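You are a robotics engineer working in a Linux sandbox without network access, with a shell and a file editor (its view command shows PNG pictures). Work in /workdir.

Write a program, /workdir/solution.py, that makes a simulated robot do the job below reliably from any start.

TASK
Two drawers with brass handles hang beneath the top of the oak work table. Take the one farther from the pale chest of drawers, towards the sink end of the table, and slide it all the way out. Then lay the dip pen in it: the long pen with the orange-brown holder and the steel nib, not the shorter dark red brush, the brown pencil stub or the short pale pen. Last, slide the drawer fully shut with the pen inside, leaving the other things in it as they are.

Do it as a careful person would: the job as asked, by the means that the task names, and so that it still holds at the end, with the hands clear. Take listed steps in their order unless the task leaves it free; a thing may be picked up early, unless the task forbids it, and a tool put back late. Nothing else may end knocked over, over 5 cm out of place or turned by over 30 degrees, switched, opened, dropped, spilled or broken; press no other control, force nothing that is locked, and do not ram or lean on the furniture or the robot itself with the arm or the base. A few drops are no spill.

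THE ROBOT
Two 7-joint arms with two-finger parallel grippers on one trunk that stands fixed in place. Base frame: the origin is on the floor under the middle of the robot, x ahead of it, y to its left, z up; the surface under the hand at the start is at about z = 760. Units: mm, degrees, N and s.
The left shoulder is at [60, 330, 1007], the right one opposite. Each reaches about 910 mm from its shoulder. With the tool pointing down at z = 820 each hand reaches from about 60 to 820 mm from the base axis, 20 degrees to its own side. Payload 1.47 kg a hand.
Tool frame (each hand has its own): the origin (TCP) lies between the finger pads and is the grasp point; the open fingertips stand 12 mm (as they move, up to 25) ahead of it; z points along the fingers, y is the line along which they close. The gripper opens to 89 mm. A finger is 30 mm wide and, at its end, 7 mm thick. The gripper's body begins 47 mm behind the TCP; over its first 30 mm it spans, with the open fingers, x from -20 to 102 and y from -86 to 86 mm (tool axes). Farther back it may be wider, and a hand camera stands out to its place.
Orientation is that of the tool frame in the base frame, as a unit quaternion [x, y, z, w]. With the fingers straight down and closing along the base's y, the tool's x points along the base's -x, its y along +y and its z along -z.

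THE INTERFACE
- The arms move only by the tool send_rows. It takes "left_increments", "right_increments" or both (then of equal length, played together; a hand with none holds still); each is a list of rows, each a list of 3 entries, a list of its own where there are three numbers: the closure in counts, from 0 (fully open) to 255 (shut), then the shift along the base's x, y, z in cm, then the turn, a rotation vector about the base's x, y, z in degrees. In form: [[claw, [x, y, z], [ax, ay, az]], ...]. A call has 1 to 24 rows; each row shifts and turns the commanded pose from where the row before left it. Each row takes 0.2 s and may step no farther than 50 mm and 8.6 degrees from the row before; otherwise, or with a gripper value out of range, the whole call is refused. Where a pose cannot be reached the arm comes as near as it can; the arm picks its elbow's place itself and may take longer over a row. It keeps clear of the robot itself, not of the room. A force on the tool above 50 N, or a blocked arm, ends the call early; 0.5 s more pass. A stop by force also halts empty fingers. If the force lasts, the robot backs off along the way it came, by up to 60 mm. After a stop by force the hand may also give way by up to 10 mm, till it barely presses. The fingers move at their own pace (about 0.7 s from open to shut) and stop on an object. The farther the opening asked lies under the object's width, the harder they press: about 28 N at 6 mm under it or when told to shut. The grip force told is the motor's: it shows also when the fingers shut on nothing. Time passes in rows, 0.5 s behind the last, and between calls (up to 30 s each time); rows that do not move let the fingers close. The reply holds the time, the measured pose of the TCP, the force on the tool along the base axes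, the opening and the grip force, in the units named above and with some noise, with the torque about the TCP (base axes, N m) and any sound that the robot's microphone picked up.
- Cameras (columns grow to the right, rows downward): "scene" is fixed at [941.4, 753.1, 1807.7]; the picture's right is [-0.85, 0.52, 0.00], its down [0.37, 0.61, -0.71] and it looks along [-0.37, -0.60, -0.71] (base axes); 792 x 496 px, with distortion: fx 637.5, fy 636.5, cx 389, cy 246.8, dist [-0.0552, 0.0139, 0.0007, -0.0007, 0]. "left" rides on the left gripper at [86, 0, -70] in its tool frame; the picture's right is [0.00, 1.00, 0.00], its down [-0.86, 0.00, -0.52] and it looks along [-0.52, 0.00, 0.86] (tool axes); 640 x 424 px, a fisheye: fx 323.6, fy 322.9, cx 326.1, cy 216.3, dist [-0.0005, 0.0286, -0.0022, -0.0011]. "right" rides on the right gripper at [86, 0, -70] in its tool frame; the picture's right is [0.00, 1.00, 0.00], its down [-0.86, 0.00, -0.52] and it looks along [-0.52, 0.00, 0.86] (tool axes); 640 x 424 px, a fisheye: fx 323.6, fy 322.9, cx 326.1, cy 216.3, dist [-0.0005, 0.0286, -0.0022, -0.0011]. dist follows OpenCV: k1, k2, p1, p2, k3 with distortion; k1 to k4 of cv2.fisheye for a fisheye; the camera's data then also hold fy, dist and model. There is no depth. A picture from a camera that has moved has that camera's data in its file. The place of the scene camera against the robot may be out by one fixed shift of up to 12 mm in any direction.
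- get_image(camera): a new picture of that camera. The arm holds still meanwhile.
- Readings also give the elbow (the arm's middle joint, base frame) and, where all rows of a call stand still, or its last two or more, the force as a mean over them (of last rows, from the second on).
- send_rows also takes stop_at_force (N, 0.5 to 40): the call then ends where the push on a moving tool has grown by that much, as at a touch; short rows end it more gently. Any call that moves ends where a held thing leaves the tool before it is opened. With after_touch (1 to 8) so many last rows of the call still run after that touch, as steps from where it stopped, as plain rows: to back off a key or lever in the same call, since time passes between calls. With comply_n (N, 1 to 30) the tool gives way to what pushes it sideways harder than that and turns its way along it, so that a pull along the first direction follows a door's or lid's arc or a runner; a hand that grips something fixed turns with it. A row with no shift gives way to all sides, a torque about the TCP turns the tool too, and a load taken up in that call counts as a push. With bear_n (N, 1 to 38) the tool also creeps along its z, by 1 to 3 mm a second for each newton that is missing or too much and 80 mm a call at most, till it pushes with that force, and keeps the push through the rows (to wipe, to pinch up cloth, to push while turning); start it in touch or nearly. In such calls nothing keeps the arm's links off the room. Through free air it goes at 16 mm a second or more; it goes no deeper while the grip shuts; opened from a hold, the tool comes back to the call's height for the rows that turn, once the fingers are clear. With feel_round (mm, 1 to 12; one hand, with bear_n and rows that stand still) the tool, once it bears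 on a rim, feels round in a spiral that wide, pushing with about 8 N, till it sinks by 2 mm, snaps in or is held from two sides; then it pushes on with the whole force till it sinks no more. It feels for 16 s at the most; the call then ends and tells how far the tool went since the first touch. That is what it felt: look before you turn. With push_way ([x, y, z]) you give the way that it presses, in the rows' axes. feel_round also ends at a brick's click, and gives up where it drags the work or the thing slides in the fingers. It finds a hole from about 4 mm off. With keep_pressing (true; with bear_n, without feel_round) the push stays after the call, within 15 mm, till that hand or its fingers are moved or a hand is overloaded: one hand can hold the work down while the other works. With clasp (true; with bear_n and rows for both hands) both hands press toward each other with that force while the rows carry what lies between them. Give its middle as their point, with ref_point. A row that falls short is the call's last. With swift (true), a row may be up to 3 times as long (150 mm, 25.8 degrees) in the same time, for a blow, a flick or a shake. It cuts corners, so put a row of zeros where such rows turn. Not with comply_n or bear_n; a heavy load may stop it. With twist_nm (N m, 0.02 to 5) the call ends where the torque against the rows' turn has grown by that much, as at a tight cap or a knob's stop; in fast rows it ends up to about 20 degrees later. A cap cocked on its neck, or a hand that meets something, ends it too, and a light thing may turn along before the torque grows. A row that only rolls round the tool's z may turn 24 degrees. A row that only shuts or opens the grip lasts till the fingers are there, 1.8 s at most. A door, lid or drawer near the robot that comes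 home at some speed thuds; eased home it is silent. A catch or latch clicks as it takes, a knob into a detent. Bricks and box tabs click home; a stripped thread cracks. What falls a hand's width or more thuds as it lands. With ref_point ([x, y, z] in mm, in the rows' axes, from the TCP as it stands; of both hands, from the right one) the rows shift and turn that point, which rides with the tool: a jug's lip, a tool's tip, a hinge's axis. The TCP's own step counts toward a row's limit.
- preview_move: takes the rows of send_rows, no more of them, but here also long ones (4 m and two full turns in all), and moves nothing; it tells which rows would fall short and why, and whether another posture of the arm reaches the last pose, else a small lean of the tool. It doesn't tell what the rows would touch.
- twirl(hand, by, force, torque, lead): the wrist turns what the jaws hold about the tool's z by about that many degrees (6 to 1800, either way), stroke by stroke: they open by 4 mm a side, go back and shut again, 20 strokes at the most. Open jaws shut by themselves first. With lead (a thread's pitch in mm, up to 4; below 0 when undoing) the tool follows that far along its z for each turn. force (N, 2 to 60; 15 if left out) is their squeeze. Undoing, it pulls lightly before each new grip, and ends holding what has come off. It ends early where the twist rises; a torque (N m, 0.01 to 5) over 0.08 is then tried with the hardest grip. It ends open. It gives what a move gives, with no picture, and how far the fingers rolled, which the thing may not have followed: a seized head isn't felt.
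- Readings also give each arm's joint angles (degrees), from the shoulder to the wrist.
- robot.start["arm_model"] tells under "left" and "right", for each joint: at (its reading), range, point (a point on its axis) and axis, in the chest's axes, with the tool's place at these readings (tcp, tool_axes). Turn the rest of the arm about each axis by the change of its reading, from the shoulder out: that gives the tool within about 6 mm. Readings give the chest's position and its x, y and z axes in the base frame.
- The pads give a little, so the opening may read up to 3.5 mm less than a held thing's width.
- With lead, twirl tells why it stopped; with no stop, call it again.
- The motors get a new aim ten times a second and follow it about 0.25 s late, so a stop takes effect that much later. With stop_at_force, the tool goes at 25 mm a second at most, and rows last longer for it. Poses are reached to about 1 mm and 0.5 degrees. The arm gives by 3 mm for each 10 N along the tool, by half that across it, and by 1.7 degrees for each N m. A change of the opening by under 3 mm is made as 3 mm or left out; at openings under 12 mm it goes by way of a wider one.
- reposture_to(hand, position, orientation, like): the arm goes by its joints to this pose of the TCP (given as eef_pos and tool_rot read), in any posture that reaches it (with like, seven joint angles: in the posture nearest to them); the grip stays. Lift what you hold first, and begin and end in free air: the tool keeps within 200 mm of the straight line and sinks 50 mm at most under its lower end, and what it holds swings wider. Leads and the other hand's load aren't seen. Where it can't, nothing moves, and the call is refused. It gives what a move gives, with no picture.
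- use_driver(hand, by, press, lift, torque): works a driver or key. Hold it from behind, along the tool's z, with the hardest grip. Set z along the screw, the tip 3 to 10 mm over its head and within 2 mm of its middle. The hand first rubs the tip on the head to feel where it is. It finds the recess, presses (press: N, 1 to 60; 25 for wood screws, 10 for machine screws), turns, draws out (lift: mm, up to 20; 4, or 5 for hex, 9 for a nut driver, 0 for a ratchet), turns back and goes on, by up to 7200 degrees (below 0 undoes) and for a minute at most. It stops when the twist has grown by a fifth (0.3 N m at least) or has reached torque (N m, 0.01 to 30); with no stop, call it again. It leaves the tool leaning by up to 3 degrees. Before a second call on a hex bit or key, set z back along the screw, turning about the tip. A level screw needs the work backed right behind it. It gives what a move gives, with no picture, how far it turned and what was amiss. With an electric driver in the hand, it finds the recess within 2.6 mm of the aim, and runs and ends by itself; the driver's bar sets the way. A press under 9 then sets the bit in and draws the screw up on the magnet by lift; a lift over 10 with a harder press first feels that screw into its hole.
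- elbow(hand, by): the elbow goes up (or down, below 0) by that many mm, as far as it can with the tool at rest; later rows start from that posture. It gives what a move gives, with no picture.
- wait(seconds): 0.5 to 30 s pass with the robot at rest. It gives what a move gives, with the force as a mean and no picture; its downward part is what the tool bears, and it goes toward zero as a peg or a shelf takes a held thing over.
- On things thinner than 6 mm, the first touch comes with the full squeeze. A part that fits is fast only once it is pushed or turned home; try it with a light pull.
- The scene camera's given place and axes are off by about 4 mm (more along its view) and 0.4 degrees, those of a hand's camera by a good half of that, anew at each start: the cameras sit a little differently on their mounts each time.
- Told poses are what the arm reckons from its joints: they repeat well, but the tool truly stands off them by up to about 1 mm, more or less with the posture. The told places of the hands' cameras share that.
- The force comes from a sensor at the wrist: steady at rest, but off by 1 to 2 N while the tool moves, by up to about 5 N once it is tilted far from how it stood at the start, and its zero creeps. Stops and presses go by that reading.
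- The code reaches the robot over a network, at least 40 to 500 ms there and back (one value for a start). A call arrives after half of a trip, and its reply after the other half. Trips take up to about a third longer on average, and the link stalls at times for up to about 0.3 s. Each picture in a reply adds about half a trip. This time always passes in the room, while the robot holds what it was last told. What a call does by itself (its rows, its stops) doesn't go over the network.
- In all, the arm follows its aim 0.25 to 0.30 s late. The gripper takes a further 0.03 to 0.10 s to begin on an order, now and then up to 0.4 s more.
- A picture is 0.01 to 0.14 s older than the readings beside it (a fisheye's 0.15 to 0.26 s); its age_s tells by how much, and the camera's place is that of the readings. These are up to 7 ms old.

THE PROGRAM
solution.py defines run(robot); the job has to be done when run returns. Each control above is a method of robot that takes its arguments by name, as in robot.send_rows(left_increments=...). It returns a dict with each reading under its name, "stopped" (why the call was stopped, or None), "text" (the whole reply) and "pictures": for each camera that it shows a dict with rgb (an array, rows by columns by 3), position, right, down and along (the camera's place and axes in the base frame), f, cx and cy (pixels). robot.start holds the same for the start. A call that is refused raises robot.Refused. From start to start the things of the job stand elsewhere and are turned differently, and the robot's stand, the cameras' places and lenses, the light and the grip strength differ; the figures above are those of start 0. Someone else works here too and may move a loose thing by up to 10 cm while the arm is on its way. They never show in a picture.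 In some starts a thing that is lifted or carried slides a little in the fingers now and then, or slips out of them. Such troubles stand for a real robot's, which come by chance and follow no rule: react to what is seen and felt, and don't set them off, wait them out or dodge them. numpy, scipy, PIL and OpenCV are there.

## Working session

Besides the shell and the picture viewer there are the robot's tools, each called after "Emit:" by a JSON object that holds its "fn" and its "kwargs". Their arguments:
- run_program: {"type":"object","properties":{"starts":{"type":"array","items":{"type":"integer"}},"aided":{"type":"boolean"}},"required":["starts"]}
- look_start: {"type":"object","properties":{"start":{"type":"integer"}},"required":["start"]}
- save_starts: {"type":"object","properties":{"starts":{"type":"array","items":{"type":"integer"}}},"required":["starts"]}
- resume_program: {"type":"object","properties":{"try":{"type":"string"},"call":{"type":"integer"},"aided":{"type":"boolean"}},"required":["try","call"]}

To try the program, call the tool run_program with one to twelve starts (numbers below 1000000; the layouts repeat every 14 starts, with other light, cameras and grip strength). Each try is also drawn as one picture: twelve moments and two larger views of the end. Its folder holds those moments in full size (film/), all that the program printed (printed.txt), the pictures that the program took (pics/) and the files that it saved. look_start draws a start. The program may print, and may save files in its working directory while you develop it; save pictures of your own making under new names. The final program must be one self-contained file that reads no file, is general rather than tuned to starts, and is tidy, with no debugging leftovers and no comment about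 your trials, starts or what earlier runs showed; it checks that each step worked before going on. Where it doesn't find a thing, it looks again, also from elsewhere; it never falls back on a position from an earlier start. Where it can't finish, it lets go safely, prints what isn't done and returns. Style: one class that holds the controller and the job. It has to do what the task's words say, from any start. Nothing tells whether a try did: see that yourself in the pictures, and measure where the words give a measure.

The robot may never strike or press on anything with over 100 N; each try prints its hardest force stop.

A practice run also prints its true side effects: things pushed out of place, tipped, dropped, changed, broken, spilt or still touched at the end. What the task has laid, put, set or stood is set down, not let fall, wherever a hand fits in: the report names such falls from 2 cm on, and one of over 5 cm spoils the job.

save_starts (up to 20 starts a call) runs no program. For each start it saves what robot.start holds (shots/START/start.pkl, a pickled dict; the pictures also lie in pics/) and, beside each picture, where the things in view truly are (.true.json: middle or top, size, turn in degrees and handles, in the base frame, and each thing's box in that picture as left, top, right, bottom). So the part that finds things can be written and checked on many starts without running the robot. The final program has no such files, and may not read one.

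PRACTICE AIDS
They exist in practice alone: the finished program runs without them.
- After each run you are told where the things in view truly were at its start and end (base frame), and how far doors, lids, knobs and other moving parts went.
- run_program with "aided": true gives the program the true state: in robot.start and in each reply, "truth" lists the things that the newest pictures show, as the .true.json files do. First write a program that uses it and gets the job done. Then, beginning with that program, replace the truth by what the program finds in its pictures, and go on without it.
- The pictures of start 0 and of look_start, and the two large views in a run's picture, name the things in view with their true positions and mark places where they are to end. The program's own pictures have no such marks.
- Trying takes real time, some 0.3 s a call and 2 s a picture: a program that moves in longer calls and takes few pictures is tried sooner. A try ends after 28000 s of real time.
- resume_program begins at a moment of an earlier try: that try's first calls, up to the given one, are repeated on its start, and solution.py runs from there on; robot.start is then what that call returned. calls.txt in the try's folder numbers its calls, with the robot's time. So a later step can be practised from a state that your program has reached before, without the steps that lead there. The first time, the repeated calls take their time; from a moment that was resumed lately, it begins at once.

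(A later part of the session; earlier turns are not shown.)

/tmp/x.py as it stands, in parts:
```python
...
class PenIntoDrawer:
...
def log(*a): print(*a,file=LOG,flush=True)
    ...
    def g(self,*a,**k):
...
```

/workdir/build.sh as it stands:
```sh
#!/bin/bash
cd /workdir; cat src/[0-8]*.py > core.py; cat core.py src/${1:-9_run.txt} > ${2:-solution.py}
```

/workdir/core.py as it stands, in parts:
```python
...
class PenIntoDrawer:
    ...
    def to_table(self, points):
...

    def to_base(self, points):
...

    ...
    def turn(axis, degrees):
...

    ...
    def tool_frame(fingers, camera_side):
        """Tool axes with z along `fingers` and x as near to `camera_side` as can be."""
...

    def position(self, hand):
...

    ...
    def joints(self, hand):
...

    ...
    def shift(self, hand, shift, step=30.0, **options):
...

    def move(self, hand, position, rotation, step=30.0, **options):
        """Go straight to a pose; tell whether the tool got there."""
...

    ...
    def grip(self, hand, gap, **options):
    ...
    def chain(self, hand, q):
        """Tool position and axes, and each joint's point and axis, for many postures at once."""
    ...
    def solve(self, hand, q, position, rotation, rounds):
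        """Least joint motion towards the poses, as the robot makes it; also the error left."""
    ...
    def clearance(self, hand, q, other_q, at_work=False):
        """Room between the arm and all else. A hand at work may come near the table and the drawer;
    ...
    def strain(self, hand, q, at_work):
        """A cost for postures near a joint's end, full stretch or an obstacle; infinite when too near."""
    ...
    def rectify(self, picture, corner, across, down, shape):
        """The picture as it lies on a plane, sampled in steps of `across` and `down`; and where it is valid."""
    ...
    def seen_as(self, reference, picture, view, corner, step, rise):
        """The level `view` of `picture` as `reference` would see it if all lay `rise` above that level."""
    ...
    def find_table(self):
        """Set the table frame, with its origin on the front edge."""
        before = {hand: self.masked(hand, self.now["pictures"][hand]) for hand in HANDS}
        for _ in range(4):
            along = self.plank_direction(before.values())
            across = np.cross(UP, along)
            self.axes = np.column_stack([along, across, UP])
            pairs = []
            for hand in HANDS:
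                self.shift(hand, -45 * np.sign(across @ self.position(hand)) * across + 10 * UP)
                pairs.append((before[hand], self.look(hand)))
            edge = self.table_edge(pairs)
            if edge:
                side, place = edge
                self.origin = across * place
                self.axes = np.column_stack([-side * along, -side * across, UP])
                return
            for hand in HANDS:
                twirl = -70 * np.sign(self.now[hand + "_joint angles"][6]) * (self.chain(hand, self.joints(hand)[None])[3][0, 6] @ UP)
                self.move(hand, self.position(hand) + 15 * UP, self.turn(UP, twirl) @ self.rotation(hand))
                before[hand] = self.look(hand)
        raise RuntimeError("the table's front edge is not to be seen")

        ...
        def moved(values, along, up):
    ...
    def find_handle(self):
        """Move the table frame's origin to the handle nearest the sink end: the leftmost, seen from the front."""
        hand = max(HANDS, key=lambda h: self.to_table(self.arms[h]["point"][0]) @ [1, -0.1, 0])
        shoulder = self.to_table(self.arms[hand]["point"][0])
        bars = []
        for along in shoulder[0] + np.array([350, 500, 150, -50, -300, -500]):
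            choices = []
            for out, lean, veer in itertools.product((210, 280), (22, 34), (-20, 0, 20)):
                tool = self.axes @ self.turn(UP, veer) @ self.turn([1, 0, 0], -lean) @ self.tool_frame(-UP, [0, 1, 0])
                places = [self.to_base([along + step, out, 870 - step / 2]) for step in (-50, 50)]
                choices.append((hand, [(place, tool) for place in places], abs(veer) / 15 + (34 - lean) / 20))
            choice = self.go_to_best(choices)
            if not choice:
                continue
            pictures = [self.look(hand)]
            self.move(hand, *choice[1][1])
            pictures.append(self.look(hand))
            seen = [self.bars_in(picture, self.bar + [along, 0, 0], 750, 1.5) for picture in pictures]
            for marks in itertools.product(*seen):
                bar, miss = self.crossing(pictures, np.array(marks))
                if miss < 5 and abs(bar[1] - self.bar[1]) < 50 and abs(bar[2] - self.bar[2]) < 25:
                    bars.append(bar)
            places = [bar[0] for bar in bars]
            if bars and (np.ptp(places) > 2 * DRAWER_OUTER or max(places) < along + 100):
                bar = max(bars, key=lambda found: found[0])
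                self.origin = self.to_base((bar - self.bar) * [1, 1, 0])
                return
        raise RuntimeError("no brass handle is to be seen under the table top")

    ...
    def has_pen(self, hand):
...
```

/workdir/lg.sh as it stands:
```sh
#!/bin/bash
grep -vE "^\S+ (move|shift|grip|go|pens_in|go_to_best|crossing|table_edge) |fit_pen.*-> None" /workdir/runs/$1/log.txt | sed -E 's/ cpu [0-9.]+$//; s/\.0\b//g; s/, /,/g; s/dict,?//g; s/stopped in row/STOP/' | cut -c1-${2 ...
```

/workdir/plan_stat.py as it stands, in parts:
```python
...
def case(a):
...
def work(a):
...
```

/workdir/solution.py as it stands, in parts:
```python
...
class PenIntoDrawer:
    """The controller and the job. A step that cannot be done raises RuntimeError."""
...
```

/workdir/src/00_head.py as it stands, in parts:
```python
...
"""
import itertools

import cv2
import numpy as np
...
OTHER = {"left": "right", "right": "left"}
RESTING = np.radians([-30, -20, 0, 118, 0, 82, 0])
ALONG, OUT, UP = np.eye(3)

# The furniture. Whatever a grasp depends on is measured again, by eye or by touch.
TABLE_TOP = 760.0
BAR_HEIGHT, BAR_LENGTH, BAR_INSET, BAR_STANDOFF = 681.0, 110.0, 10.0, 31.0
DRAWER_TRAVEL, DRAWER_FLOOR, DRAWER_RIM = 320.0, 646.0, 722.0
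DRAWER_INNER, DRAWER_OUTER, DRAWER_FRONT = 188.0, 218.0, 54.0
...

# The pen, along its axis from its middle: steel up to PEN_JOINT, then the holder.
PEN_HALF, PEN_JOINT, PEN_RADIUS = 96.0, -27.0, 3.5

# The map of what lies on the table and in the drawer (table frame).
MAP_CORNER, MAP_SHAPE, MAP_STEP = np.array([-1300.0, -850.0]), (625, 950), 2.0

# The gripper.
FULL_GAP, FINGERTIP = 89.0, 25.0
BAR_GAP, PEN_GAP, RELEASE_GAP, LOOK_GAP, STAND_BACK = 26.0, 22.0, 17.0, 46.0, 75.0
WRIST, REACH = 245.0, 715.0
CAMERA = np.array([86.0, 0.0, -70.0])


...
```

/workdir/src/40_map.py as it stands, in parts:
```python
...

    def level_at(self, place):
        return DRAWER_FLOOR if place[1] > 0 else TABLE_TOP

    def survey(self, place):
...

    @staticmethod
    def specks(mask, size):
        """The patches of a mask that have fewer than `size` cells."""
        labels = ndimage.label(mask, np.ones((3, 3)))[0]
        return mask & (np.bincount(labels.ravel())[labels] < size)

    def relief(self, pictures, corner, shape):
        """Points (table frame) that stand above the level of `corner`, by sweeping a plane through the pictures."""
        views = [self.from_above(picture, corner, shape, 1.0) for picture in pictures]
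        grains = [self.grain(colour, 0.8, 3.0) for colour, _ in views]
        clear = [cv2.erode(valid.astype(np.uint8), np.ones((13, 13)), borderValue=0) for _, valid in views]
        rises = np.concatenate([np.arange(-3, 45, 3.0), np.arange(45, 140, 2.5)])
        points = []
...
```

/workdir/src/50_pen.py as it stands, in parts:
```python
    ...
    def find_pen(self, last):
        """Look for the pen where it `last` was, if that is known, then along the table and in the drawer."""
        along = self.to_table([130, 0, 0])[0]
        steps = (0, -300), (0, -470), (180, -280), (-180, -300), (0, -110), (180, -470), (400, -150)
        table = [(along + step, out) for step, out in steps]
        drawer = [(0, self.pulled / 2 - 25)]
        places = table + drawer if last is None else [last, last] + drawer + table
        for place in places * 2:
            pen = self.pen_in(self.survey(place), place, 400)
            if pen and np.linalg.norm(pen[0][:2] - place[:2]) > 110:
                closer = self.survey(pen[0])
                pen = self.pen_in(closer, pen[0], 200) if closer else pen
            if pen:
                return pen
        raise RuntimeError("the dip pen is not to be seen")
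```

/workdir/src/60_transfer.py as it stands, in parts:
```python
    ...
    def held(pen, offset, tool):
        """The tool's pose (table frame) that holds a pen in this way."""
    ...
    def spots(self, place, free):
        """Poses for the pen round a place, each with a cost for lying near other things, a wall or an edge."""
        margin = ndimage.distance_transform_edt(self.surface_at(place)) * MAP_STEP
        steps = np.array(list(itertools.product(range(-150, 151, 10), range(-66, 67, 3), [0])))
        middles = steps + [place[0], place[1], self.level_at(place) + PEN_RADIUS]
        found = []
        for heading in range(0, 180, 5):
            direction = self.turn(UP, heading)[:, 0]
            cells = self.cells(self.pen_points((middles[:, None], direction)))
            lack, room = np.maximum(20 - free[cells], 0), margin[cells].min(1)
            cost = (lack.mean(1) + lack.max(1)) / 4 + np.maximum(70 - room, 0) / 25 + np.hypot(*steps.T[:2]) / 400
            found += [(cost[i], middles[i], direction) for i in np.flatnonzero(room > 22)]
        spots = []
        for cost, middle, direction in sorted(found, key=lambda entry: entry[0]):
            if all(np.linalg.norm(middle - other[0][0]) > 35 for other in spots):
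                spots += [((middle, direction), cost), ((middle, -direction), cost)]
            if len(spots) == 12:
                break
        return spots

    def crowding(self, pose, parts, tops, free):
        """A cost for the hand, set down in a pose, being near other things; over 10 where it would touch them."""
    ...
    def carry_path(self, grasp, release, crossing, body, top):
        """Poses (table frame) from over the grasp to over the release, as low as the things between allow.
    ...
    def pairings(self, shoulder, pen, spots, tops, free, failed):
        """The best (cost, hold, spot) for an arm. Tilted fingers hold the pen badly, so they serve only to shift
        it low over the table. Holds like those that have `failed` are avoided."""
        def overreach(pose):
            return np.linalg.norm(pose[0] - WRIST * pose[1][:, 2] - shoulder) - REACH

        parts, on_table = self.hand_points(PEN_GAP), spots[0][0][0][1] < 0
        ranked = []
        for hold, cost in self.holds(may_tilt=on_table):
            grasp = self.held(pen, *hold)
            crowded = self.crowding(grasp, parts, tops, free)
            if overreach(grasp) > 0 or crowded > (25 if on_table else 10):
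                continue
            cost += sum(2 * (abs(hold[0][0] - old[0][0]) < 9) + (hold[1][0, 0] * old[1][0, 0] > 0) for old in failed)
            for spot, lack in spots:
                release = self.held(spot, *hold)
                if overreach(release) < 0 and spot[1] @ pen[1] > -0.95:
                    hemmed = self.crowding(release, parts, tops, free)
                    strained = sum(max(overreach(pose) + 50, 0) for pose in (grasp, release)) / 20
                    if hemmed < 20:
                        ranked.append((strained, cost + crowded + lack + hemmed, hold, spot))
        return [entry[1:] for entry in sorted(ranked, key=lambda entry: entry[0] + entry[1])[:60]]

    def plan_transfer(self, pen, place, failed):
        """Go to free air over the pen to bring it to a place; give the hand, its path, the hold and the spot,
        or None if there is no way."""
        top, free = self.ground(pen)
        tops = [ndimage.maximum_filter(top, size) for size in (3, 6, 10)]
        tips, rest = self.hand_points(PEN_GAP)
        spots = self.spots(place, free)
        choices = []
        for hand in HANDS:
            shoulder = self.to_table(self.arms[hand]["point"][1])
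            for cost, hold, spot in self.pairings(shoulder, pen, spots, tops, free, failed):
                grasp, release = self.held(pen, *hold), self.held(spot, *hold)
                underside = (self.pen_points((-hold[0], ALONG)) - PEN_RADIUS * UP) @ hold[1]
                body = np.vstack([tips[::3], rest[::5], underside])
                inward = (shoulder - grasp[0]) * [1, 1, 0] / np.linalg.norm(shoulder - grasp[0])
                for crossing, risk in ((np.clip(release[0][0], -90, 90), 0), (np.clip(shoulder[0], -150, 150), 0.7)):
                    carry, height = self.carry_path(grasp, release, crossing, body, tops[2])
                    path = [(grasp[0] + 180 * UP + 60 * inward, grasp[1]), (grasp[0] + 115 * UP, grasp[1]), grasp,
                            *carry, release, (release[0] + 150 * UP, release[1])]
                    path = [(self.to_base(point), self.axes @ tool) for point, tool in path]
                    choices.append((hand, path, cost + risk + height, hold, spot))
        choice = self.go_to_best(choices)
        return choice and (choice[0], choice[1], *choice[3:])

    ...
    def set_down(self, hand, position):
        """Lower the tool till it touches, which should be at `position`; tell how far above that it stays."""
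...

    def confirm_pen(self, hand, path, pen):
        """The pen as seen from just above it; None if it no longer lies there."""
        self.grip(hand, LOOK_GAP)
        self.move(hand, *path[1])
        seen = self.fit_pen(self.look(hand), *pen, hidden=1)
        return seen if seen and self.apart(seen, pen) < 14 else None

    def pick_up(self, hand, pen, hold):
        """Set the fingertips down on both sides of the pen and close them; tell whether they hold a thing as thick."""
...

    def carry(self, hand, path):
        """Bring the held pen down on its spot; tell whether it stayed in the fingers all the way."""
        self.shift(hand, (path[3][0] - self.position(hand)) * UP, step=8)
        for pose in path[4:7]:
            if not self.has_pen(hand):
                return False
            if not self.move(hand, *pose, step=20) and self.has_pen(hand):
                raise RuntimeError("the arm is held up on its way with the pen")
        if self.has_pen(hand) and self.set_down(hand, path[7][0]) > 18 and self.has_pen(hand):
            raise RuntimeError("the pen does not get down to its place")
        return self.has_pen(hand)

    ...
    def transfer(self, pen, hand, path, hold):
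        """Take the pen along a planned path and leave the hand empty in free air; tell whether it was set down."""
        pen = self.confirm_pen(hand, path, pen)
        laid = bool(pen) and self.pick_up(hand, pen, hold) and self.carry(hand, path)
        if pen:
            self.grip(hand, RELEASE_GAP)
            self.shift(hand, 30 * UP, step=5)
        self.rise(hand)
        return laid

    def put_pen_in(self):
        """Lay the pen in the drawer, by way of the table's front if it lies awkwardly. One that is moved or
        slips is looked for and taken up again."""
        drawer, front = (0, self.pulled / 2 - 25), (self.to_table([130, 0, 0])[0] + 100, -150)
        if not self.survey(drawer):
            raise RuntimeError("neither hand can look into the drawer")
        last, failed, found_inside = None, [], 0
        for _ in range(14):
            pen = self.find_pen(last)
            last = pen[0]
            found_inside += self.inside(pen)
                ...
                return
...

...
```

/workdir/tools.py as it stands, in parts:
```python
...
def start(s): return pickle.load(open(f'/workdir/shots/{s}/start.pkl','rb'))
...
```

```bash
cd /workdir && python3 - <<'E'
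def sub(f,a,b):
    s=open(f).read(); assert s.count(a)==1,(f,a,s.count(a)); open(f,'w').write(s.replace(a,b))
f='src/60_transfer.py'
sub(f,'''            for spot, lack in spots:
                release = self.held(spot, *hold)
                if overreach(release) < 0 and spot[1] @ pen[1] > -0.95:
                    hemmed = self.crowding(release, parts, tops, free)
                    strained = sum(max(overreach(pose) + 50, 0) for pose in (grasp, release)) / 20
                    if hemmed < 20:
                        ranked.append((strained, cost + crowded + lack + hemmed, hold, spot))
        return [entry[1:] for entry in sorted(ranked, key=lambda entry: entry[0] + entry[1])[:60]]
''','''            pairs = []
            for spot, lack in spots:
                release = self.held(spot, *hold)
                hemmed = self.crowding(release, parts, tops, free)
                if overreach(release) < 0 and hemmed < 20 and spot[1] @ pen[1] > -0.95:
                    total = cost + crowded + lack + hemmed
                    strained = sum(max(overreach(pose) + 50, 0) for pose in (grasp, release)) / 20
                    pairs.append((total + strained, total, hold, spot))
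            ranked += sorted(pairs, key=CHEAPEST)[:4 if on_table else 8]
        return [entry[1:] for entry in sorted(ranked, key=CHEAPEST)[:64]]
''')
sub('src/00_head.py','import itertools\n','import itertools\nimport operator\n')
sub('src/00_head.py','ALONG, OUT, UP = np.eye(3)\n','ALONG, OUT, UP = np.eye(3)\nCHEAPEST = operator.itemgetter(0)\n')
import glob
for f in glob.glob('src/[0-8]*.py'):
    s=open(f).read(); open(f,'w').write(s.replace('key=lambda entry: entry[0])','key=CHEAPEST)'))
E
./build.sh 9_log.txt; python3 - <<'E'
from plan_stat import *
for k in (1,4,5,6,7,8,9,10,11,12): print(work((4,k)),case((4,k))[1][0][:2].round())
J,pen=case((4,6)); g=J.go_to_best; keep={}
def gg(ch): keep['ch']=ch; return g(ch)
J.go_to_best=gg; J.plan_transfer(pen,(-358,-150),[])
for c in keep['ch'][:40:8]:
    out=[]
    for pose in c[1][:5]:
        q,e=J.solve('right',J.random.uniform(np.radians([-80,10,-60,50,-150,0,-170]),np.radians([80,70,60,130,150,100,170]),(30,7)),pose[0][None],pose[1][None],40)
        ok=e<2; out.append((int(ok.sum()),int(np.degrees(q[ok,3]).max()) if ok.any() else None,int(J.clearance('right',q[ok],core.RESTING,len(out)>0).max()) if ok.any() else None))
    print(c[3][0].round(),c[3][1][:,2].round(1),c[3][1][0,0].round(1),round(c[2]),out)
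E
```

```text
 T[-0.4  0. ]r10@-358/4 [-514. -538.]
 T[-0.4  0. ]r28@-358/6 [-476. -541.]
 T[-0.4  0. ]r10@-358/4 [-480. -538.]
 T[-0.4  0. ]r28@-358/6 [-509. -552.]
 T[-0.4  0. ]r28@-358/6 [-544. -547.]
 r28@-40/4 [-498. -382.]
 T[-0.4  0. ]r45@-358/7 [-468. -548.]
 T[-0.4  0. ]r28@-358/6 [-459. -537.]
 T[-0.4  0. ]r45@-358/7 [-489. -568.]
 T[-0.4  0. ]r28@-358/5 [-513. -545.]
[15. -0. 26.] [-0.6  0.  -0.8] -0.8 6 [(20, 83, 31), (21, 64, 107), (20, 64, 0), (20, 65, 23), (16, 65, 23)]
[15. -0. 26.] [-0.6  0.  -0.8] -0.8 6 [(21, 83, 31), (24, 64, 108), (22, 64, -1), (23, 65, 34), (15, 65, 34)]
[11. -0. 25.] [-0.4  0.  -0.9] -0.9 4 [(21, 65, 30), (22, 29, 130), (21, 40, 17), (23, 41, 41), (24, 41, 42)]
[11. -0. 25.] [-0.4  0.  -0.9] -0.9 4 [(24, 65, 30), (24, 29, 130), (24, 40, 17), (21, 41, 43), (24, 41, 43)]
[-5. -0. 26.] [-0.6  0.  -0.8] -0.8 6 [(20, 77, 31), (17, 54, 104), (22, 54, -6), (22, 55, 18), (20, 55, 18)]
```

```bash
cd /workdir && cp src/9_log.txt src/9_stage.txt && cat >> src/9_stage.txt <<'E'

_plan=PenIntoDrawer.plan_transfer; _holds=PenIntoDrawer.holds
FIRST=[]
def plan(self,pen,place,failed):
    if place[1]>0 and not FIRST:
        FIRST.append(1); return None
    return _plan(self,pen,place,failed)
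PenIntoDrawer.plan_transfer=plan
PenIntoDrawer.holds=lambda self,may_tilt:[h for h in _holds(self,may_tilt) if not may_tilt or h[0][1][2,2]>-.95]
E
./build.sh 9_stage.txt && python3 -c "import ast;ast.parse(open('solution.py').read())"
```

```text
(no output)
```

Emit:
{"fn": "run_program", "kwargs": {"starts": [18,17]}}

```text
start 18: the program ran to its end; ended at 428 s after 190 calls; force stops 0; side effects: none; picture: runs/016_start18/film.png
truly, at the start (base frame, mm): pen drawer middle [906.0, -128.0, 665.0], slid to 0.0 (shut 0.0, open 320.0); dip pen middle [731.0, -646.0, 764.0], turned 130.0 degrees; brown pencil stub middle [470.0, -470.0, 762.0], turned -135.0 degrees; fine red brush middle [513.0, -513.0, 761.0], turned -135.0 degrees
truly, at the end (base frame, mm): pen drawer middle [906.0, -128.0, 665.0], slid to -0.0 (shut 0.0, open 320.0); quill pen middle [379.0, -604.0, 763.0], turned -135.0 degrees; brown pencil stub middle [470.0, -470.0, 762.0], turned -135.0 degrees; fine red brush middle [513.0, -513.0, 761.0], turned -135.0 degrees; trial card middle [446.0, -707.0, 761.0], turned -139.0 degrees; slate inkstone middle [612.0, -661.0, 770.0], turned -135.0 degrees; supply drawer middle [412.0, -624.0, 665.0], slid to 0.0 (shut 0.0, open 320.0); embosser lever middle [288.0, -938.0, 969.0], turned to -0.0 degrees (shut 0.0, open 50.0); soapstone seal middle [573.0, -799.0, 794.0], turned -127.0 degrees
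truly, parts that move: pen drawer slides from 0 (shut) to 320 (open) mm: 0 at the start, 0 to 320 on the way, -0 at the end; supply drawer slides from 0 (shut) to 320 (open) mm: 0 at the start, 0 to 0 on the way, 0 at the end; embosser lever turns from 0 (shut) to 50 (open) degrees: -0 at the start, -0 to -0 on the way, -0 at the end; bulldog clip jaw turns from 0 (shut) to 32 (open) degrees: -0 at the start, -0 to -0 on the way, -0 at the end; bulldog clip jaw turns from 0 (shut) to 32 (open) degrees: -0 at the start, -0 to -0 on the way, -0 at the end; bulldog clip jaw turns from 0 (shut) to 32 (open) degrees: -0 at the start, -0 to -0 on the way, -0 at the end; bulldog clip jaw turns from 0 (shut) to 32 (open) degrees: -0 at the start, -0 to -0 on the way, -0 at the end; colour box lid turns from 0 (shut) to 100 (open) degrees: -0 at the start, -0 to -0 on the way, -0 at the end
Done: the pen lies in the shut drawer.

start 17: the program ran to its end; ended at 427 s after 192 calls; force stops 0; side effects: none; picture: runs/016_start17/film.png
truly, at the start (base frame, mm): pen drawer middle [836.0, -341.0, 665.0], slid to 0.0 (shut 0.0, open 320.0); dip pen middle [641.0, -665.0, 764.0], turned -172.0 degrees; brown pencil stub middle [400.0, -682.0, 762.0], turned -135.0 degrees; fine red brush middle [442.0, -725.0, 761.0], turned -135.0 degrees
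truly, at the end (base frame, mm): pen drawer middle [836.0, -341.0, 665.0], slid to 0.0 (shut 0.0, open 320.0); brown pencil stub middle [400.0, -682.0, 762.0], turned -135.0 degrees; fine red brush middle [442.0, -725.0, 761.0], turned -135.0 degrees; quill pen middle [308.0, -817.0, 763.0], turned -135.0 degrees
truly, parts that move: pen drawer slides from 0 (shut) to 320 (open) mm: 0 at the start, 0 to 319.8 on the way, 0 at the end; bulldog clip jaw turns from 0 (shut) to 32 (open) degrees: -0 at the start, -0 to -0 on the way, -0 at the end; bulldog clip jaw turns from 0 (shut) to 32 (open) degrees: -0 at the start, -0 to -0 on the way, -0 at the end; bulldog clip jaw turns from 0 (shut) to 32 (open) degrees: -0 at the start, -0 to -0 on the way, -0 at the end; colour box lid turns from 0 (shut) to 100 (open) degrees: -0 at the start, -0 to -0 on the way, -0 at the end; colour box drawer slides from 0 (shut) to 110 (open) mm: 0 at the start, 0 to 0 on the way, 0 at the end; left ribbon tab turns from 0 (shut) to 50 (open) degrees: -0 at the start, -0 to -0 on the way, -0 at the end; brass hook turns from 0 (shut) to 80 (open) degrees: -0 at the start, -0 to -0 on the way, -0 at the end
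Done: the pen lies in the shut drawer.
```

```bash
cd /workdir && for s in 18 17; do echo == $s; ./lg.sh 016_start$s 195 | grep -vE "fit_pen|measure_bar|take_bar|slide" | sed -n '4,$p'; done
```

```text
== 18
92.5 chart ((),[0,135.1,646])  -> None 
138.8 chart ((),[-454.4,-300,760])  -> None 
178.5 chart ((),[-454.4,-470,760])  -> None 
178.5 find_pen (None)  -> ([-487.1,-470.6,763.5],[0.08,1,0]) 
216.5 chart ((),[-354.4,-150,760])  -> None 
249.6 plan_transfer (([-487.1,-470.6,763.5],[0.08,1,0]),(-354.4,-150),())  -> (right,([14.6,-0,25.5],[-0.59,0,-0.81],[-0.81,0,0.59]),([-354.4,-150,763.5],[1,0,0]),819) 
253.9 confirm_pen   -> ([-487.2,-468.6,763.5],[0.08,1,0]) [-486.4,-455.9,903.6] [0.9,-0.7,0.2] 45.8 [-19,36,-5,89,-32,26,53] 
264.4 set_down (right,[722.1,-633.4,789])  -> 1.4 [-485.3,-453.9,790.4] [0.7,-0.9,1] 22.4 [-16,48,-11,89,-37,14,63] STOP 17 (right hand): the force on the tool change
265.4 pick_up   -> True [-485.3,-453.7,790.3] [0.6,-0.7,0.6] 7.7 [-16,48,-11,89,-37,14,63] 
278 set_down (right,[609.7,-315.3,789])  -> 0.9 [-340,-150.1,789.9] [0,0.5,0.9] 7.7 [22,54,-18,70,-7,87,144] STOP 17 (right hand): the force on the tool change
278 carry   -> True [-340,-150.1,789.9] [0,0.5,0.9] 7.7 [22,54,-18,70,-7,87,144] STOP 17 (right hand): the force on the tool change
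297.6 chart ((),[-340.5,-150.4,760])  -> None 
297.6 find_pen ([-340.5,-150.4,909.4])  -> ([-356.6,-152.8,763.5],[1,-0.02,0]) 
322.8 plan_transfer (([-356.6,-152.8,763.5],[1,-0.02,0]),(0,135.1),())  -> (right,([10,-0,21.5],[0,0,-1],[1,0,0]),([-70,159.1,649.5],[0.98,0.17,0]),820) 
326.1 confirm_pen   -> ([-354.6,-150.7,763.5],[1,0.02,0]) [-346.7,-152.6,899.5] [-0.2,0.2,0.4] 45.8 [-59,49,79,102,-51,74,-11] 
336.6 set_down (right,[606.7,-319.2,785])  -> 0.8 [-344,-151.1,785.8] [-0.3,-0.1,0.7] 22 [-54,57,68,105,-60,64,-9] STOP 18 (right hand): the force on the tool change
337.6 pick_up   -> True [-344.1,-151,785.8] [-0.1,-0.3,0.1] 7.7 [-54,57,68,105,-60,64,-9] 
357 set_down (right,[586.4,102.1,671])  -> 1.3 [-60.7,160.7,672.3] [-0.1,0.2,0.6] 7.7 [12,81,55,58,-62,66,7] STOP 16 (right hand): the force on the tool change
357 carry   -> True [-60.7,160.7,672.3] [-0.1,0.2,0.6] 7.7 [12,81,55,58,-62,66,7] STOP 16 (right hand): the force on the tool change
365.1 lies_in_drawer (right,([-70,159.1,649.5],[0.98,0.17,0]))  -> True [-60.3,160.7,910.2] [0,0.1,0.3] 88.9 [14,62,62,52,-51,88,3] 
420.3 work_drawer (0)  -> left ORIGIN [747.3,31.2,0] [-0.7091  0.7051  0.    ] [754.4,24.1,683.8] 0 
== 17
101.1 chart ((),[0,135.3,646])  -> None 
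143 chart ((),[-247.6,-300,760])  -> None 
182 chart ((),[-366.8,-321.1,760])  -> None 
182 find_pen (None)  -> ([-368.6,-321,763.5],[-0.78,0.63,0]) 
214.6 chart ((),[-147.6,-150,760])  -> None 
247.3 plan_transfer (([-368.6,-321,763.5],[-0.78,0.63,0]),(-147.6,-150),())  -> (right,([10.7,-0,25.4],[-0.41,0,-0.91],[0.91,0,-0.41]),([-147.6,-150,763.5],[-1,-0,-0]),813.9) 
251.5 confirm_pen   -> ([-367.3,-319.4,763.5],[-0.8,0.61,0]) [-376.6,-314.1,903.9] [-0.1,0.5,0.1] 46 [-13,32,-26,93,42,46,113] 
262 set_down (right,[629.5,-669,788.9])  -> 0.3 [-376.6,-313.5,789.2] [0,0.5,0.7] 22.4 [-18,42,-20,94,51,36,102] STOP 19 (right hand): the force on the tool change
263 pick_up   -> True [-376.6,-313.5,789.1] [0,0.4,0.3] 7.6 [-18,42,-20,94,51,36,102] 
274.6 set_down (right,[665.4,-399.7,788.9])  -> 0.1 [-157.3,-150.2,789] [-0.3,0.3,0.6] 7.6 [-3,34,-9,105,46,36,88] STOP 17 (right hand): the force on the tool change
274.6 carry   -> True [-157.3,-150.2,789] [-0.3,0.3,0.6] 7.6 [-3,34,-9,105,46,36,88] STOP 17 (right hand): the force on the tool change
297.1 chart ((),[-157.3,-149.4,760])  -> None 
297.1 find_pen ([-157.3,-149.4,909.7])  -> ([-148.3,-154.1,763.5],[-1,-0.01,0]) 
323.1 plan_transfer (([-148.3,-154.1,763.5],[-1,-0.01,0]),(0,135.3),())  -> (right,([10,-0,21.5],[0,0,-1],[1,0,0]),([0,132.3,649.5],[-1,-0,-0]),820) 
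326.3 confirm_pen   -> ([-147.8,-153.8,763.5],[-1,-0.02,0]) [-158.2,-154,900.1] [-0.3,0.1,-0.2] 46 [28,40,-48,84,31,69,109] 
336.8 set_down (right,[668.6,-402,785])  -> 0.1 [-157.9,-154.2,785.1] [-0.3,0,0.4] 22 [25,49,-42,89,37,56,106] STOP 18 (right hand): the force on the tool change
337.8 pick_up   -> True [-157.9,-154.1,785] [-0.2,-0.1,-0.1] 7.6 [25,49,-42,89,37,56,106] 
356.1 set_down (right,[567.6,-96.1,671])  -> 0.2 [-10,132.1,671.2] [-0.2,0.1,0.5] 7.6 [54,52,-32,102,42,38,132] STOP 18 (right hand): the force on the tool change
356.1 carry   -> True [-10,132.1,671.2] [-0.2,0.1,0.5] 7.6 [54,52,-32,102,42,38,132] STOP 18 (right hand): the force on the tool change
364 lies_in_drawer (right,([0,132.3,649.5],[-1,-0,-0]))  -> True [-10.4,132.4,909.8] [-0.3,0.3,-0.2] 88.7 [64,27,-47,100,22,63,144] 
418.4 work_drawer (0)  -> left ORIGIN [676.6,-175.6,0] [-0.7142  0.6999  0.    ] [683.7,-182.6,680.9] 0 
```

```bash
cd /workdir && python3 - <<'E'
def sub(f,a,b):
    f='src/'+f; s=open(f).read(); assert s.count(a)==1,(f,a,s.count(a)); open(f,'w').write(s.replace(a,b))
f='60_transfer.py'
sub(f,'def confirm_pen(self, hand, path, pen):','def confirm_pen(self, hand, hover, pen):')
sub(f,'self.move(hand, *path[1])','self.move(hand, *hover)')
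sub(f,'''    def carry(self, hand, path):
        """Bring the held pen down on its spot; tell whether it stayed in the fingers all the way."""
        self.shift(hand, (path[3][0] - self.position(hand)) * UP, step=8)
        for pose in path[4:7]:''','''    def carry(self, hand, way, release):
        """Bring the held pen down on its spot; tell whether it stayed in the fingers all the way."""
        self.shift(hand, (way[0][0] - self.position(hand)) * UP, step=8)
        for pose in way[1:]:''')
sub(f,'self.set_down(hand, path[7][0]) > 18','self.set_down(hand, release[0]) > 18')
sub(f,'''        pen = self.confirm_pen(hand, path, pen)
        laid = bool(pen) and self.pick_up(hand, pen, hold) and self.carry(hand, path)
''','''        _, hover, _, *way, release, _ = path
        pen = self.confirm_pen(hand, hover, pen)
        laid = bool(pen) and self.pick_up(hand, pen, hold) and self.carry(hand, way, release)
''')
sub(f,'''                    carry, height = self.carry_path(grasp, release, crossing, body, tops[2])
                    path = [(grasp[0] + 180 * UP + 60 * inward, grasp[1]), (grasp[0] + 115 * UP, grasp[1]), grasp,
                            *carry, release, (release[0] + 150 * UP, release[1])]
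                    path = [(self.to_base(point), self.axes @ tool) for point, tool in path]
''','''                    way, height = self.carry_path(grasp, release, crossing, body, tops[2])
                    path = [(self.to_base(point), self.axes @ tool)
                            for point, tool in (approach, hover, grasp, *way, release, retreat)]
''')
sub(f,'''                for crossing, risk in''','''                approach, hover = ((grasp[0] + lift, grasp[1]) for lift in (180 * UP + 60 * inward, 115 * UP))
                retreat = release[0] + 150 * UP, release[1]
                for crossing, risk in''')
sub(f,'''        drawer, front = (0, self.pulled / 2 - 25), (self.to_table([130, 0, 0])[0] + 100, -150)
''','''        drawer, front = self.drawer_middle(), self.before_robot(100, -150)
''')
f='50_pen.py'
sub(f,'''        along = self.to_table([130, 0, 0])[0]
''','')
sub(f,'''        table = [(along + step, out) for step, out in steps]
        drawer = [(0, self.pulled / 2 - 25)]
''','''        table, drawer = [self.before_robot(*step) for step in steps], [self.drawer_middle()]
''')
sub('40_map.py','''    def level_at(self, place):
        return DRAWER_FLOOR if place[1] > 0 else TABLE_TOP
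''','''    @staticmethod
    def level_at(place):
        return DRAWER_FLOOR if place[1] > 0 else TABLE_TOP

    def drawer_middle(self):
        """The middle of the part of the drawer's floor that stands out."""
        return 0, (self.pulled - DRAWER_FRONT) / 2

    def before_robot(self, along, out):
        """A place on the table, counted along its edge from the robot's chest."""
        return self.to_table([130, 0, 0])[0] + along, out
''')
import glob
for f in sorted(glob.glob('src/[0-8]*.py')):
    s=open(f).read().rstrip('\n')+'\n'
    if not f.endswith('60_transfer.py'): s+='\n'
    open(f,'w').write(s)
E
./build.sh 9_run.txt /tmp/final.py; awk 'length>120{print FILENAME":"FNR": "$0}' src/[0-8]*.py | sed 's/  */ /g' | cut -c1-190
```

```text
src/10_control.py:162: worst = np.maximum(worst, np.where((error > 2) | (jump > 0.8), np.inf, self.strain(hand, reached, True)))
src/20_vision.py:35: colour = cv2.remap(picture["rgb"].astype(np.float32), pixels, None, cv2.INTER_LINEAR, None, cv2.BORDER_REPLICATE)
src/20_vision.py:123: twirl = -70 * np.sign(self.now[hand + "_joint angles"][6]) * (self.chain(hand, self.joints(hand)[None])[3][0, 6] @ UP)
src/20_vision.py:150: around = np.max([moved(hue, *place) for place in ((0, 18), (0, -18), (BAR_LENGTH * 0.75, 0), (-BAR_LENGTH * 0.75, 0))], 0)
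src/20_vision.py:159: plateau = np.flatnonzero((score[row] > 0.7 * score[row, column]) & (abs(np.arange(shape[1]) - column) * step < 40))
src/30_drawer.py:25: tool = self.turn(UP, veer) @ self.turn([1, 0, 0], pitch) @ self.tool_frame(np.array([0, -1.0, 0]), [side, 0, 0])
src/30_drawer.py:72: if abs(distance) > 18 and not self.shift(hand, way * (abs(distance) - 15), step=5, stop_at_force=effort + 8, comply_n=6):
src/40_map.py:28: eyes = [eye + on * ahead + by * np.cross(UP, ahead) for on, by in ((-45, 0), (-12, -38), (12, 36), (50, -8))]
src/40_map.py:63: grain, seen = (self.seen_as(reference, picture, view[other], corner, 1.0, rise) for view in (grains, clear))
src/50_pen.py:53: colour, valid = self.rectify(picture, corner, self.axes @ direction / 2, self.axes @ aside / 2, (len(across), len(along)))
src/50_pen.py:65: rise = (np.roll(core, -10) - np.roll(core, 10)) * (abs(along - PEN_JOINT) < 20) * ndimage.minimum_filter1d(known, 21)
src/50_pen.py:85: stretches = [tints[known & (along > start) & (along < end)] for start, end in ((-76, -31), (-22, 5), (5, 35), (35, 65))]
src/50_pen.py:86: redder, red, orange, distinct = np.array([np.percentile(stretch, [50, 50, 50, 25], 0).diagonal() if len(stretch) > 24
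```

```bash
cd /workdir && python3 - <<'E'
def sub(f,a,b):
    f='src/'+f; s=open(f).read(); assert s.count(a)==1,(f,a,s.count(a)); open(f,'w').write(s.replace(a,b))
sub('10_control.py','''                worst = np.maximum(worst, np.where((error > 2) | (jump > 0.8), np.inf, self.strain(hand, reached, True)))
                travel, q = travel + jump, reached''','''                cost = np.where((error > 2) | (jump > 0.8), np.inf, self.strain(hand, reached, True))
                worst, travel, q = np.maximum(worst, cost), travel + jump, reached''')
f='20_vision.py'
sub(f,'''cv2.remap(picture["rgb"].astype(np.float32), pixels, None, cv2.INTER_LINEAR, None, cv2.BORDER_REPLICATE)''','''cv2.remap(np.float32(picture["rgb"]), pixels, None, cv2.INTER_LINEAR, None, cv2.BORDER_REPLICATE)''')
sub(f,'''                twirl = -70 * np.sign(self.now[hand + "_joint angles"][6]) * (self.chain(hand, self.joints(hand)[None])[3][0, 6] @ UP)
''','''                wrist_axis = self.chain(hand, self.joints(hand)[None])[3][0, 6]
                twirl = -70 * np.sign(self.joints(hand)[6]) * (wrist_axis @ UP)
''')
sub(f,'''        around = np.max([moved(hue, *place) for place in ((0, 18), (0, -18), (BAR_LENGTH * 0.75, 0), (-BAR_LENGTH * 0.75, 0))], 0)
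''','''        beside = (0, 18), (0, -18), (BAR_LENGTH * 0.75, 0), (-BAR_LENGTH * 0.75, 0)
        around = np.max([moved(hue, *place) for place in beside], 0)
''')
sub(f,'''            plateau = np.flatnonzero((score[row] > 0.7 * score[row, column]) & (abs(np.arange(shape[1]) - column) * step < 40))
''','''            level = score[row] > 0.7 * score[row, column]
            plateau = np.flatnonzero(level & (abs(np.arange(shape[1]) - column) * step < 40))
''')
sub(f,'self.turn([1, 0, 0], -lean) @ self.tool_frame(-UP, [0, 1, 0])','self.turn(ALONG, -lean) @ self.tool_frame(-UP, OUT)')
f='30_drawer.py'
sub(f,'self.turn([1, 0, 0], pitch) @ self.tool_frame(np.array([0, -1.0, 0]), [side, 0, 0])','self.turn(ALONG, pitch) @ self.tool_frame(-OUT, side * ALONG)')
sub(f,'''        if abs(distance) > 18 and not self.shift(hand, way * (abs(distance) - 15), step=5, stop_at_force=effort + 8, comply_n=6):
''','''        most = abs(distance) - 15
        if most > 3 and not self.shift(hand, way * most, step=5, stop_at_force=effort + 8, comply_n=6):
''')
f='40_map.py'
sub(f,'''                eyes = [eye + on * ahead + by * np.cross(UP, ahead) for on, by in ((-45, 0), (-12, -38), (12, 36), (50, -8))]
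                path = [(self.to_base(eye) - tool @ CAMERA, tool) for eye in eyes]
                cost = abs(lean + 16) / 10 + abs(ahead[0]) + whim + sum(3 * (ahead @ other > 0.8) for other in earlier)
''','''                eyes = [eye + on * ahead + by * np.cross(UP, ahead) for on, by in LOOK_STEPS]
                path = [(self.to_base(eye) - tool @ CAMERA, tool) for eye in eyes]
                cost = abs(lean + 16) / 10 + abs(ahead[0]) + whim + sum(3 * (ahead @ other > 0.8) for other in earlier)
''')
sub('00_head.py','''# The map of what lies on the table and in the drawer (table frame).
MAP_CORNER, MAP_SHAPE, MAP_STEP = np.array([-1300.0, -850.0]), (625, 950), 2.0
''','''# The map of what lies on the table and in the drawer (table frame), and the camera's steps to see heights.
MAP_CORNER, MAP_SHAPE, MAP_STEP = np.array([-1300.0, -850.0]), (625, 950), 2.0
LOOK_STEPS = (-45, 0), (-12, -38), (12, 36), (50, -8)
''')
sub(f,'''                    grain, seen = (self.seen_as(reference, picture, view[other], corner, 1.0, rise) for view in (grains, clear))
''','''                    grain = self.seen_as(reference, picture, grains[other], corner, 1.0, rise)
                    seen = self.seen_as(reference, picture, clear[other], corner, 1.0, rise)
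''')
f='50_pen.py'
sub(f,'''            colour, valid = self.rectify(picture, corner, self.axes @ direction / 2, self.axes @ aside / 2, (len(across), len(along)))
''','''            colour, valid = self.rectify(picture, corner, self.axes @ direction / 2, self.axes @ aside / 2,
                                         (len(across), len(along)))
''')
sub(f,'''            rise = (np.roll(core, -10) - np.roll(core, 10)) * (abs(along - PEN_JOINT) < 20) * ndimage.minimum_filter1d(known, 21)
''','''            near_joint = (abs(along - PEN_JOINT) < 20) & ndimage.minimum_filter1d(known, 21)
            rise = (np.roll(core, -10) - np.roll(core, 10)) * near_joint
''')
sub(f,'''        stretches = [tints[known & (along > start) & (along < end)] for start, end in ((-76, -31), (-22, 5), (5, 35), (35, 65))]
        redder, red, orange, distinct = np.array([np.percentile(stretch, [50, 50, 50, 25], 0).diagonal() if len(stretch) > 24
                                                  else [np.nan] * 4 for stretch in stretches]).T
''','''        stretches = [tints[known & (along > start) & (along < end)] for start, end in PEN_STRETCHES]
        redder, red, orange, distinct = np.array([np.percentile(stretch, [50, 50, 50, 25], 0).diagonal()
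                                                  if len(stretch) > 24 else [np.nan] * 4 for stretch in stretches]).T
''')
sub('00_head.py','''PEN_HALF, PEN_JOINT, PEN_RADIUS = 96.0, -27.0, 3.5
''','''PEN_HALF, PEN_JOINT, PEN_RADIUS = 96.0, -27.0, 3.5
PEN_STRETCHES = (-76, -31), (-22, 5), (5, 35), (35, 65)
''')
sub('00_head.py','''# The pen, along its axis from its middle: steel up to PEN_JOINT, then the holder.''','''# The pen, along its axis from its middle: steel up to PEN_JOINT, then the holder; where its colours are checked.''')
sub('00_head.py','''RESTING = np''','''RESTING = np''')
sub('00_head.py','''# The gripper.
FULL_GAP, FINGERTIP = 89.0, 25.0
BAR_GAP, PEN_GAP, RELEASE_GAP, LOOK_GAP, STAND_BACK = 26.0, 22.0, 17.0, 46.0, 75.0
WRIST, REACH = 245.0, 715.0
CAMERA = np.array([86.0, 0.0, -70.0])
''','''# The hand: its openings, its fingertips, wrist and camera (tool frame), and the wrist's reach from the shoulder.
FULL_GAP, LOOK_GAP, BAR_GAP, PEN_GAP, RELEASE_GAP = 89.0, 46.0, 26.0, 22.0, 17.0
FINGERTIP, WRIST, CAMERA, REACH = 25.0, 245.0, np.array([86.0, 0.0, -70.0]), 715.0
''')
sub('00_head.py','BAR_HEIGHT, BAR_LENGTH, BAR_INSET, BAR_STANDOFF = 681.0, 110.0, 10.0, 31.0','BAR_HEIGHT, BAR_LENGTH, BAR_INSET, BAR_STANDOFF, STAND_BACK = 681.0, 110.0, 10.0, 31.0, 75.0')
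E
cat > build.sh <<'E'
#!/bin/bash
cd /workdir; cat src/[0-8]*.py > core.py
if [ "${1:-9_run.txt}" = 9_run.txt ]; then grep -v "self.dbg" core.py | cat - src/9_run.txt > ${2:-solution.py}; else cat core.py src/$1 > ${2:-solution.py}; fi
E
printf '\n\ndef run(robot):\n    PenIntoDrawer(robot).do_job()\n' > src/9_run.txt
./build.sh 9_run.txt /tmp/final.py; awk 'length>120' /tmp/final.py | wc -l; python3 -m pyflakes /tmp/final.py 2>&1 | head; wc /tmp/final.py
python3 - <<'E'
import re,ast
s=open('/tmp/final.py').read()
t=ast.parse(s)
names=[n.name for n in ast.walk(t) if isinstance(n,ast.FunctionDef)]+re.findall(r'\b[A-Z][A-Z_]{2,}\b',s)
print({n for n in names if len(re.findall(r'\b'+n+r'\b',s))<2})
E
cp src/9_log.txt src/9_drop.txt && cat >> src/9_drop.txt <<'E'

_carry=PenIntoDrawer.carry
DROPPED=[]
def carry(self,hand,way,release):
    if DROPPED or release[0][2]>700: return _carry(self,hand,way,release)
    self.shift(hand,(way[0][0]-self.position(hand))*UP,step=8)
    for pose in way[1:3]:
        self.move(hand,*pose,step=20)
        if not self.has_pen(hand): return False
    DROPPED.append(1)
    k=0.25+0.75*((self.robot.start['left_eef_pos'][0]*7.3)%1)
    log('DROP',k)
    self.move(hand,way[2][0]+(way[3][0]-way[2][0])*k,way[3][1],step=20)
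    self.grip(hand,25); self.grip(hand,0)
    return False
PenIntoDrawer.carry=carry
E
./build.sh 9_drop.txt; python3 -c "
from tools import *
print([(s,round(0.25+0.75*((start(s)['left_eef_pos'][0]*7.3)%1),2)) for s in range(20)])"
```

```text
0
python3.13: No module named pyflakes
 1124  7580 63249 /tmp/final.py
{'run', 'INTER_NEAREST', 'BORDER_REPLICATE', 'WARP_INVERSE_MAP', '__init__'}
[(0, 0.44), (1, 0.71), (2, 0.28), (3, 0.5), (4, 0.38), (5, 0.39), (6, 0.39), (7, 0.55), (8, 0.29), (9, 0.61), (10, 0.35), (11, 0.41), (12, 0.67), (13, 0.94), (14, 0.95), (15, 0.61), (16, 0.47), (17, 0.64), (18, 0.75), (19, 0.9)]
```

Emit:
{"fn": "run_program", "kwargs": {"starts": [10,7,12]}}

```text
start 10: the program ran to its end; ended at 484 s after 210 calls; force stops 0; side effects: dip pen was dropped, not set down; dip pen was let fall 15 cm into its place; picture: runs/017_start10/film.png
truly, at the start (base frame, mm): pen drawer middle [906.0, -128.0, 665.0], slid to 0.0 (shut 0.0, open 320.0); dip pen middle [762.0, -323.0, 764.0], turned -83.0 degrees; brown pencil stub middle [470.0, -470.0, 762.0], turned -135.0 degrees; fine red brush middle [513.0, -513.0, 761.0], turned -135.0 degrees; natural sponge middle [849.0, -459.0, 779.0]; slant palette middle [784.0, -525.0, 772.0], turned -135.0 degrees; cut glass dish middle [851.0, -458.0, 774.0], turned -135.0 degrees; wooden cover middle [782.0, -526.0, 763.0], turned -135.0 degrees; gamboge lump middle [782.0, -542.0, 776.0], turned -135.0 degrees; right ribbon tab middle [738.0, -574.0, 763.0], turned to -1.0 degrees (shut 0.0, open 50.0); gilt ink stick middle [727.0, -580.0, 764.0], turned -135.0 degrees; watercolour block middle [931.0, -245.0, 765.0], turned -132.0 degrees; brass hook middle [833.0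, -565.0, 812.0], turned to -0.0 degrees (shut 0.0, open 80.0); brass drawer pull middle [836.0, -557.0, 779.0], turned to 0.0 degrees (shut 0.0, open 85.0); slate inkstone middle [612.0, -661.0, 770.0], turned -135.0 degrees; quill pen middle [379.0, -604.0, 763.0], turned -135.0 degrees
truly, at the end (base frame, mm): pen drawer middle [906.0, -128.0, 665.0], slid to 0.0 (shut 0.0, open 320.0); quill pen middle [379.0, -604.0, 763.0], turned -135.0 degrees; brown pencil stub middle [470.0, -470.0, 762.0], turned -135.0 degrees; fine red brush middle [513.0, -513.0, 761.0], turned -135.0 degrees; trial card middle [446.0, -707.0, 761.0], turned -139.0 degrees; slate inkstone middle [612.0, -661.0, 770.0], turned -135.0 degrees; supply drawer middle [412.0, -624.0, 665.0], slid to 0.0 (shut 0.0, open 320.0); embosser lever middle [288.0, -938.0, 969.0], turned to -0.0 degrees (shut 0.0, open 50.0); soapstone seal middle [573.0, -799.0, 794.0], turned -127.0 degrees
truly, parts that move: pen drawer slides from 0 (shut) to 320 (open) mm: 0 at the start, 0 to 320 on the way, 0 at the end; right ribbon tab turns from 0 (shut) to 50 (open) degrees: -1 at the start, -1 to -1 on the way, -1 at the end; brass hook turns from 0 (shut) to 80 (open) degrees: -0 at the start, -0 to -0 on the way, -0 at the end; brass drawer pull turns from 0 (shut) to 85 (open) degrees: 0 at the start, 0 to 0 on the way, 0 at the end; supply drawer slides from 0 (shut) to 320 (open) mm: 0 at the start, 0 to 0 on the way, 0 at the end; embosser lever turns from 0 (shut) to 50 (open) degrees: -0 at the start, -0 to -0 on the way, -0 at the end; bulldog clip jaw turns from 0 (shut) to 32 (open) degrees: -0 at the start, -0 to -0 on the way, -0 at the end; bulldog clip jaw turns from 0 (shut) to 32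 (open) degrees: -0 at the start, -0 to -0 on the way, -0 at the end
The pen stays as it came to lie in the drawer: no hand gets hold of it there.
Done: the pen lies in the shut drawer.

start 7: the program ran to its end; ended at 489 s after 217 calls; force stops 0; side effects: dip pen was dropped, not set down; dip pen was let fall 14 cm into its place; picture: runs/017_start7/film.png
truly, at the start (base frame, mm): pen drawer middle [836.0, -270.0, 665.0], slid to 0.0 (shut 0.0, open 320.0); dip pen middle [633.0, -645.0, 764.0], turned -126.0 degrees; brown pencil stub middle [400.0, -611.0, 762.0], turned -135.0 degrees; fine red brush middle [442.0, -654.0, 761.0], turned -135.0 degrees
truly, at the end (base frame, mm): pen drawer middle [836.0, -270.0, 665.0], slid to 0.0 (shut 0.0, open 320.0); brown pencil stub middle [400.0, -611.0, 762.0], turned -135.0 degrees; fine red brush middle [442.0, -654.0, 761.0], turned -135.0 degrees; quill pen middle [308.0, -746.0, 763.0], turned -135.0 degrees
truly, parts that move: pen drawer slides from 0 (shut) to 320 (open) mm: 0 at the start, 0 to 319.6 on the way, 0 at the end; bulldog clip jaw turns from 0 (shut) to 32 (open) degrees: -0 at the start, -0 to -0 on the way, -0 at the end; bulldog clip jaw turns from 0 (shut) to 32 (open) degrees: -0 at the start, -0 to -0 on the way, -0 at the end; bulldog clip jaw turns from 0 (shut) to 32 (open) degrees: -0 at the start, -0 to -0 on the way, -0 at the end; colour box lid turns from 0 (shut) to 100 (open) degrees: -0 at the start, -0 to -0 on the way, -0 at the end; colour box drawer slides from 0 (shut) to 110 (open) mm: 0 at the start, 0 to 0 on the way, 0 at the end; left ribbon tab turns from 0 (shut) to 50 (open) degrees: -0 at the start, -0 to -0 on the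 way, -0 at the end; brass hook turns from 0 (shut) to 80 (open) degrees: -0 at the start, -0 to -0 on the way, -0 at the end
The pen stays as it came to lie in the drawer: no hand gets hold of it there.
Done: the pen lies in the shut drawer.

start 12: the program ran to its end; ended at 692 s after 282 calls; force stops 0; side effects: dip pen was dropped, not set down; dip pen was let fall 14 cm into its place; picture: runs/017_start12/film.png
truly, at the start (base frame, mm): pen drawer middle [871.0, -164.0, 665.0], slid to 0.0 (shut 0.0, open 320.0); dip pen middle [679.0, -416.0, 764.0], turned 62.0 degrees; brown pencil stub middle [435.0, -505.0, 762.0], turned -135.0 degrees; fine red brush middle [478.0, -548.0, 761.0], turned -135.0 degrees
truly, at the end (base frame, mm): pen drawer middle [645.0, 62.0, 665.0], slid to 320.0 (shut 0.0, open 320.0); dip pen middle [642.0, -12.0, 658.0], turned 15.0 degrees; pen drawer inside top [633.0, 74.0, 646.0], turned -135.0 degrees; bulldog clip jaw middle [470.0, 16.0, 657.0], turned to -0.0 degrees (shut 0.0, open 32.0); bulldog clip middle [467.0, 14.0, 651.0], turned -135.0 degrees; ruler middle [647.0, 74.0, 647.0], turned -133.0 degrees; bulldog clip jaw middle [502.0, 59.0, 657.0], turned to -0.0 degrees (shut 0.0, open 32.0); magnifying glass middle [760.0, 60.0, 655.0], turned -130.0 degrees; bulldog clip middle [500.0, 57.0, 651.0], turned -135.0 degrees; bulldog clip jaw middle [535.0, 103.0, 657.0], turned to -0.0 degrees (shut 0.0, open 32.0); bulldog clip middle [532.0, 101.0, 651.0], turned -135.0 degrees; watercolour block middle [896.0, -281.0, 765.0], turned -132.0 degrees; pencil middle [658.0, 176.0, 650.0], turned -131.0 degrees; pencil middle [639.0, 196.0, 650.0], turned -134.0 degrees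; pencil middle [619.0, 216.0, 650.0], turned -137.0 degrees; mop brush middle [1029.0, -81.0, 765.0], turned 43.0 degrees
truly, parts that move: pen drawer slides from 0 (shut) to 320 (open) mm: 0 at the start, 0 to 320 on the way, 320 at the end; supply drawer slides from 0 (shut) to 320 (open) mm: 0 at the start, 0 to 0 on the way, 0 at the end; bulldog clip jaw turns from 0 (shut) to 32 (open) degrees: -0 at the start, -0 to -0 on the way, -0 at the end; bulldog clip jaw turns from 0 (shut) to 32 (open) degrees: -0 at the start, -0 to -0 on the way, -0 at the end; bulldog clip jaw turns from 0 (shut) to 32 (open) degrees: -0 at the start, -0 to -0 on the way, -0 at the end; bulldog clip jaw turns from 0 (shut) to 32 (open) degrees: -0 at the start, -0 to -0 on the way, -0 at the end; colour box lid turns from 0 (shut) to 100 (open) degrees: -0 at the start, -0 to -0 on the way, -0 at the end; colour box drawer slides from 0 (shut) to 110 (open) mm: 0 at the start, 0 to 0 on the way, 0 at the end
Not done: laying the pen in it, shutting the drawer (no hand gets the pen into the drawer).
```

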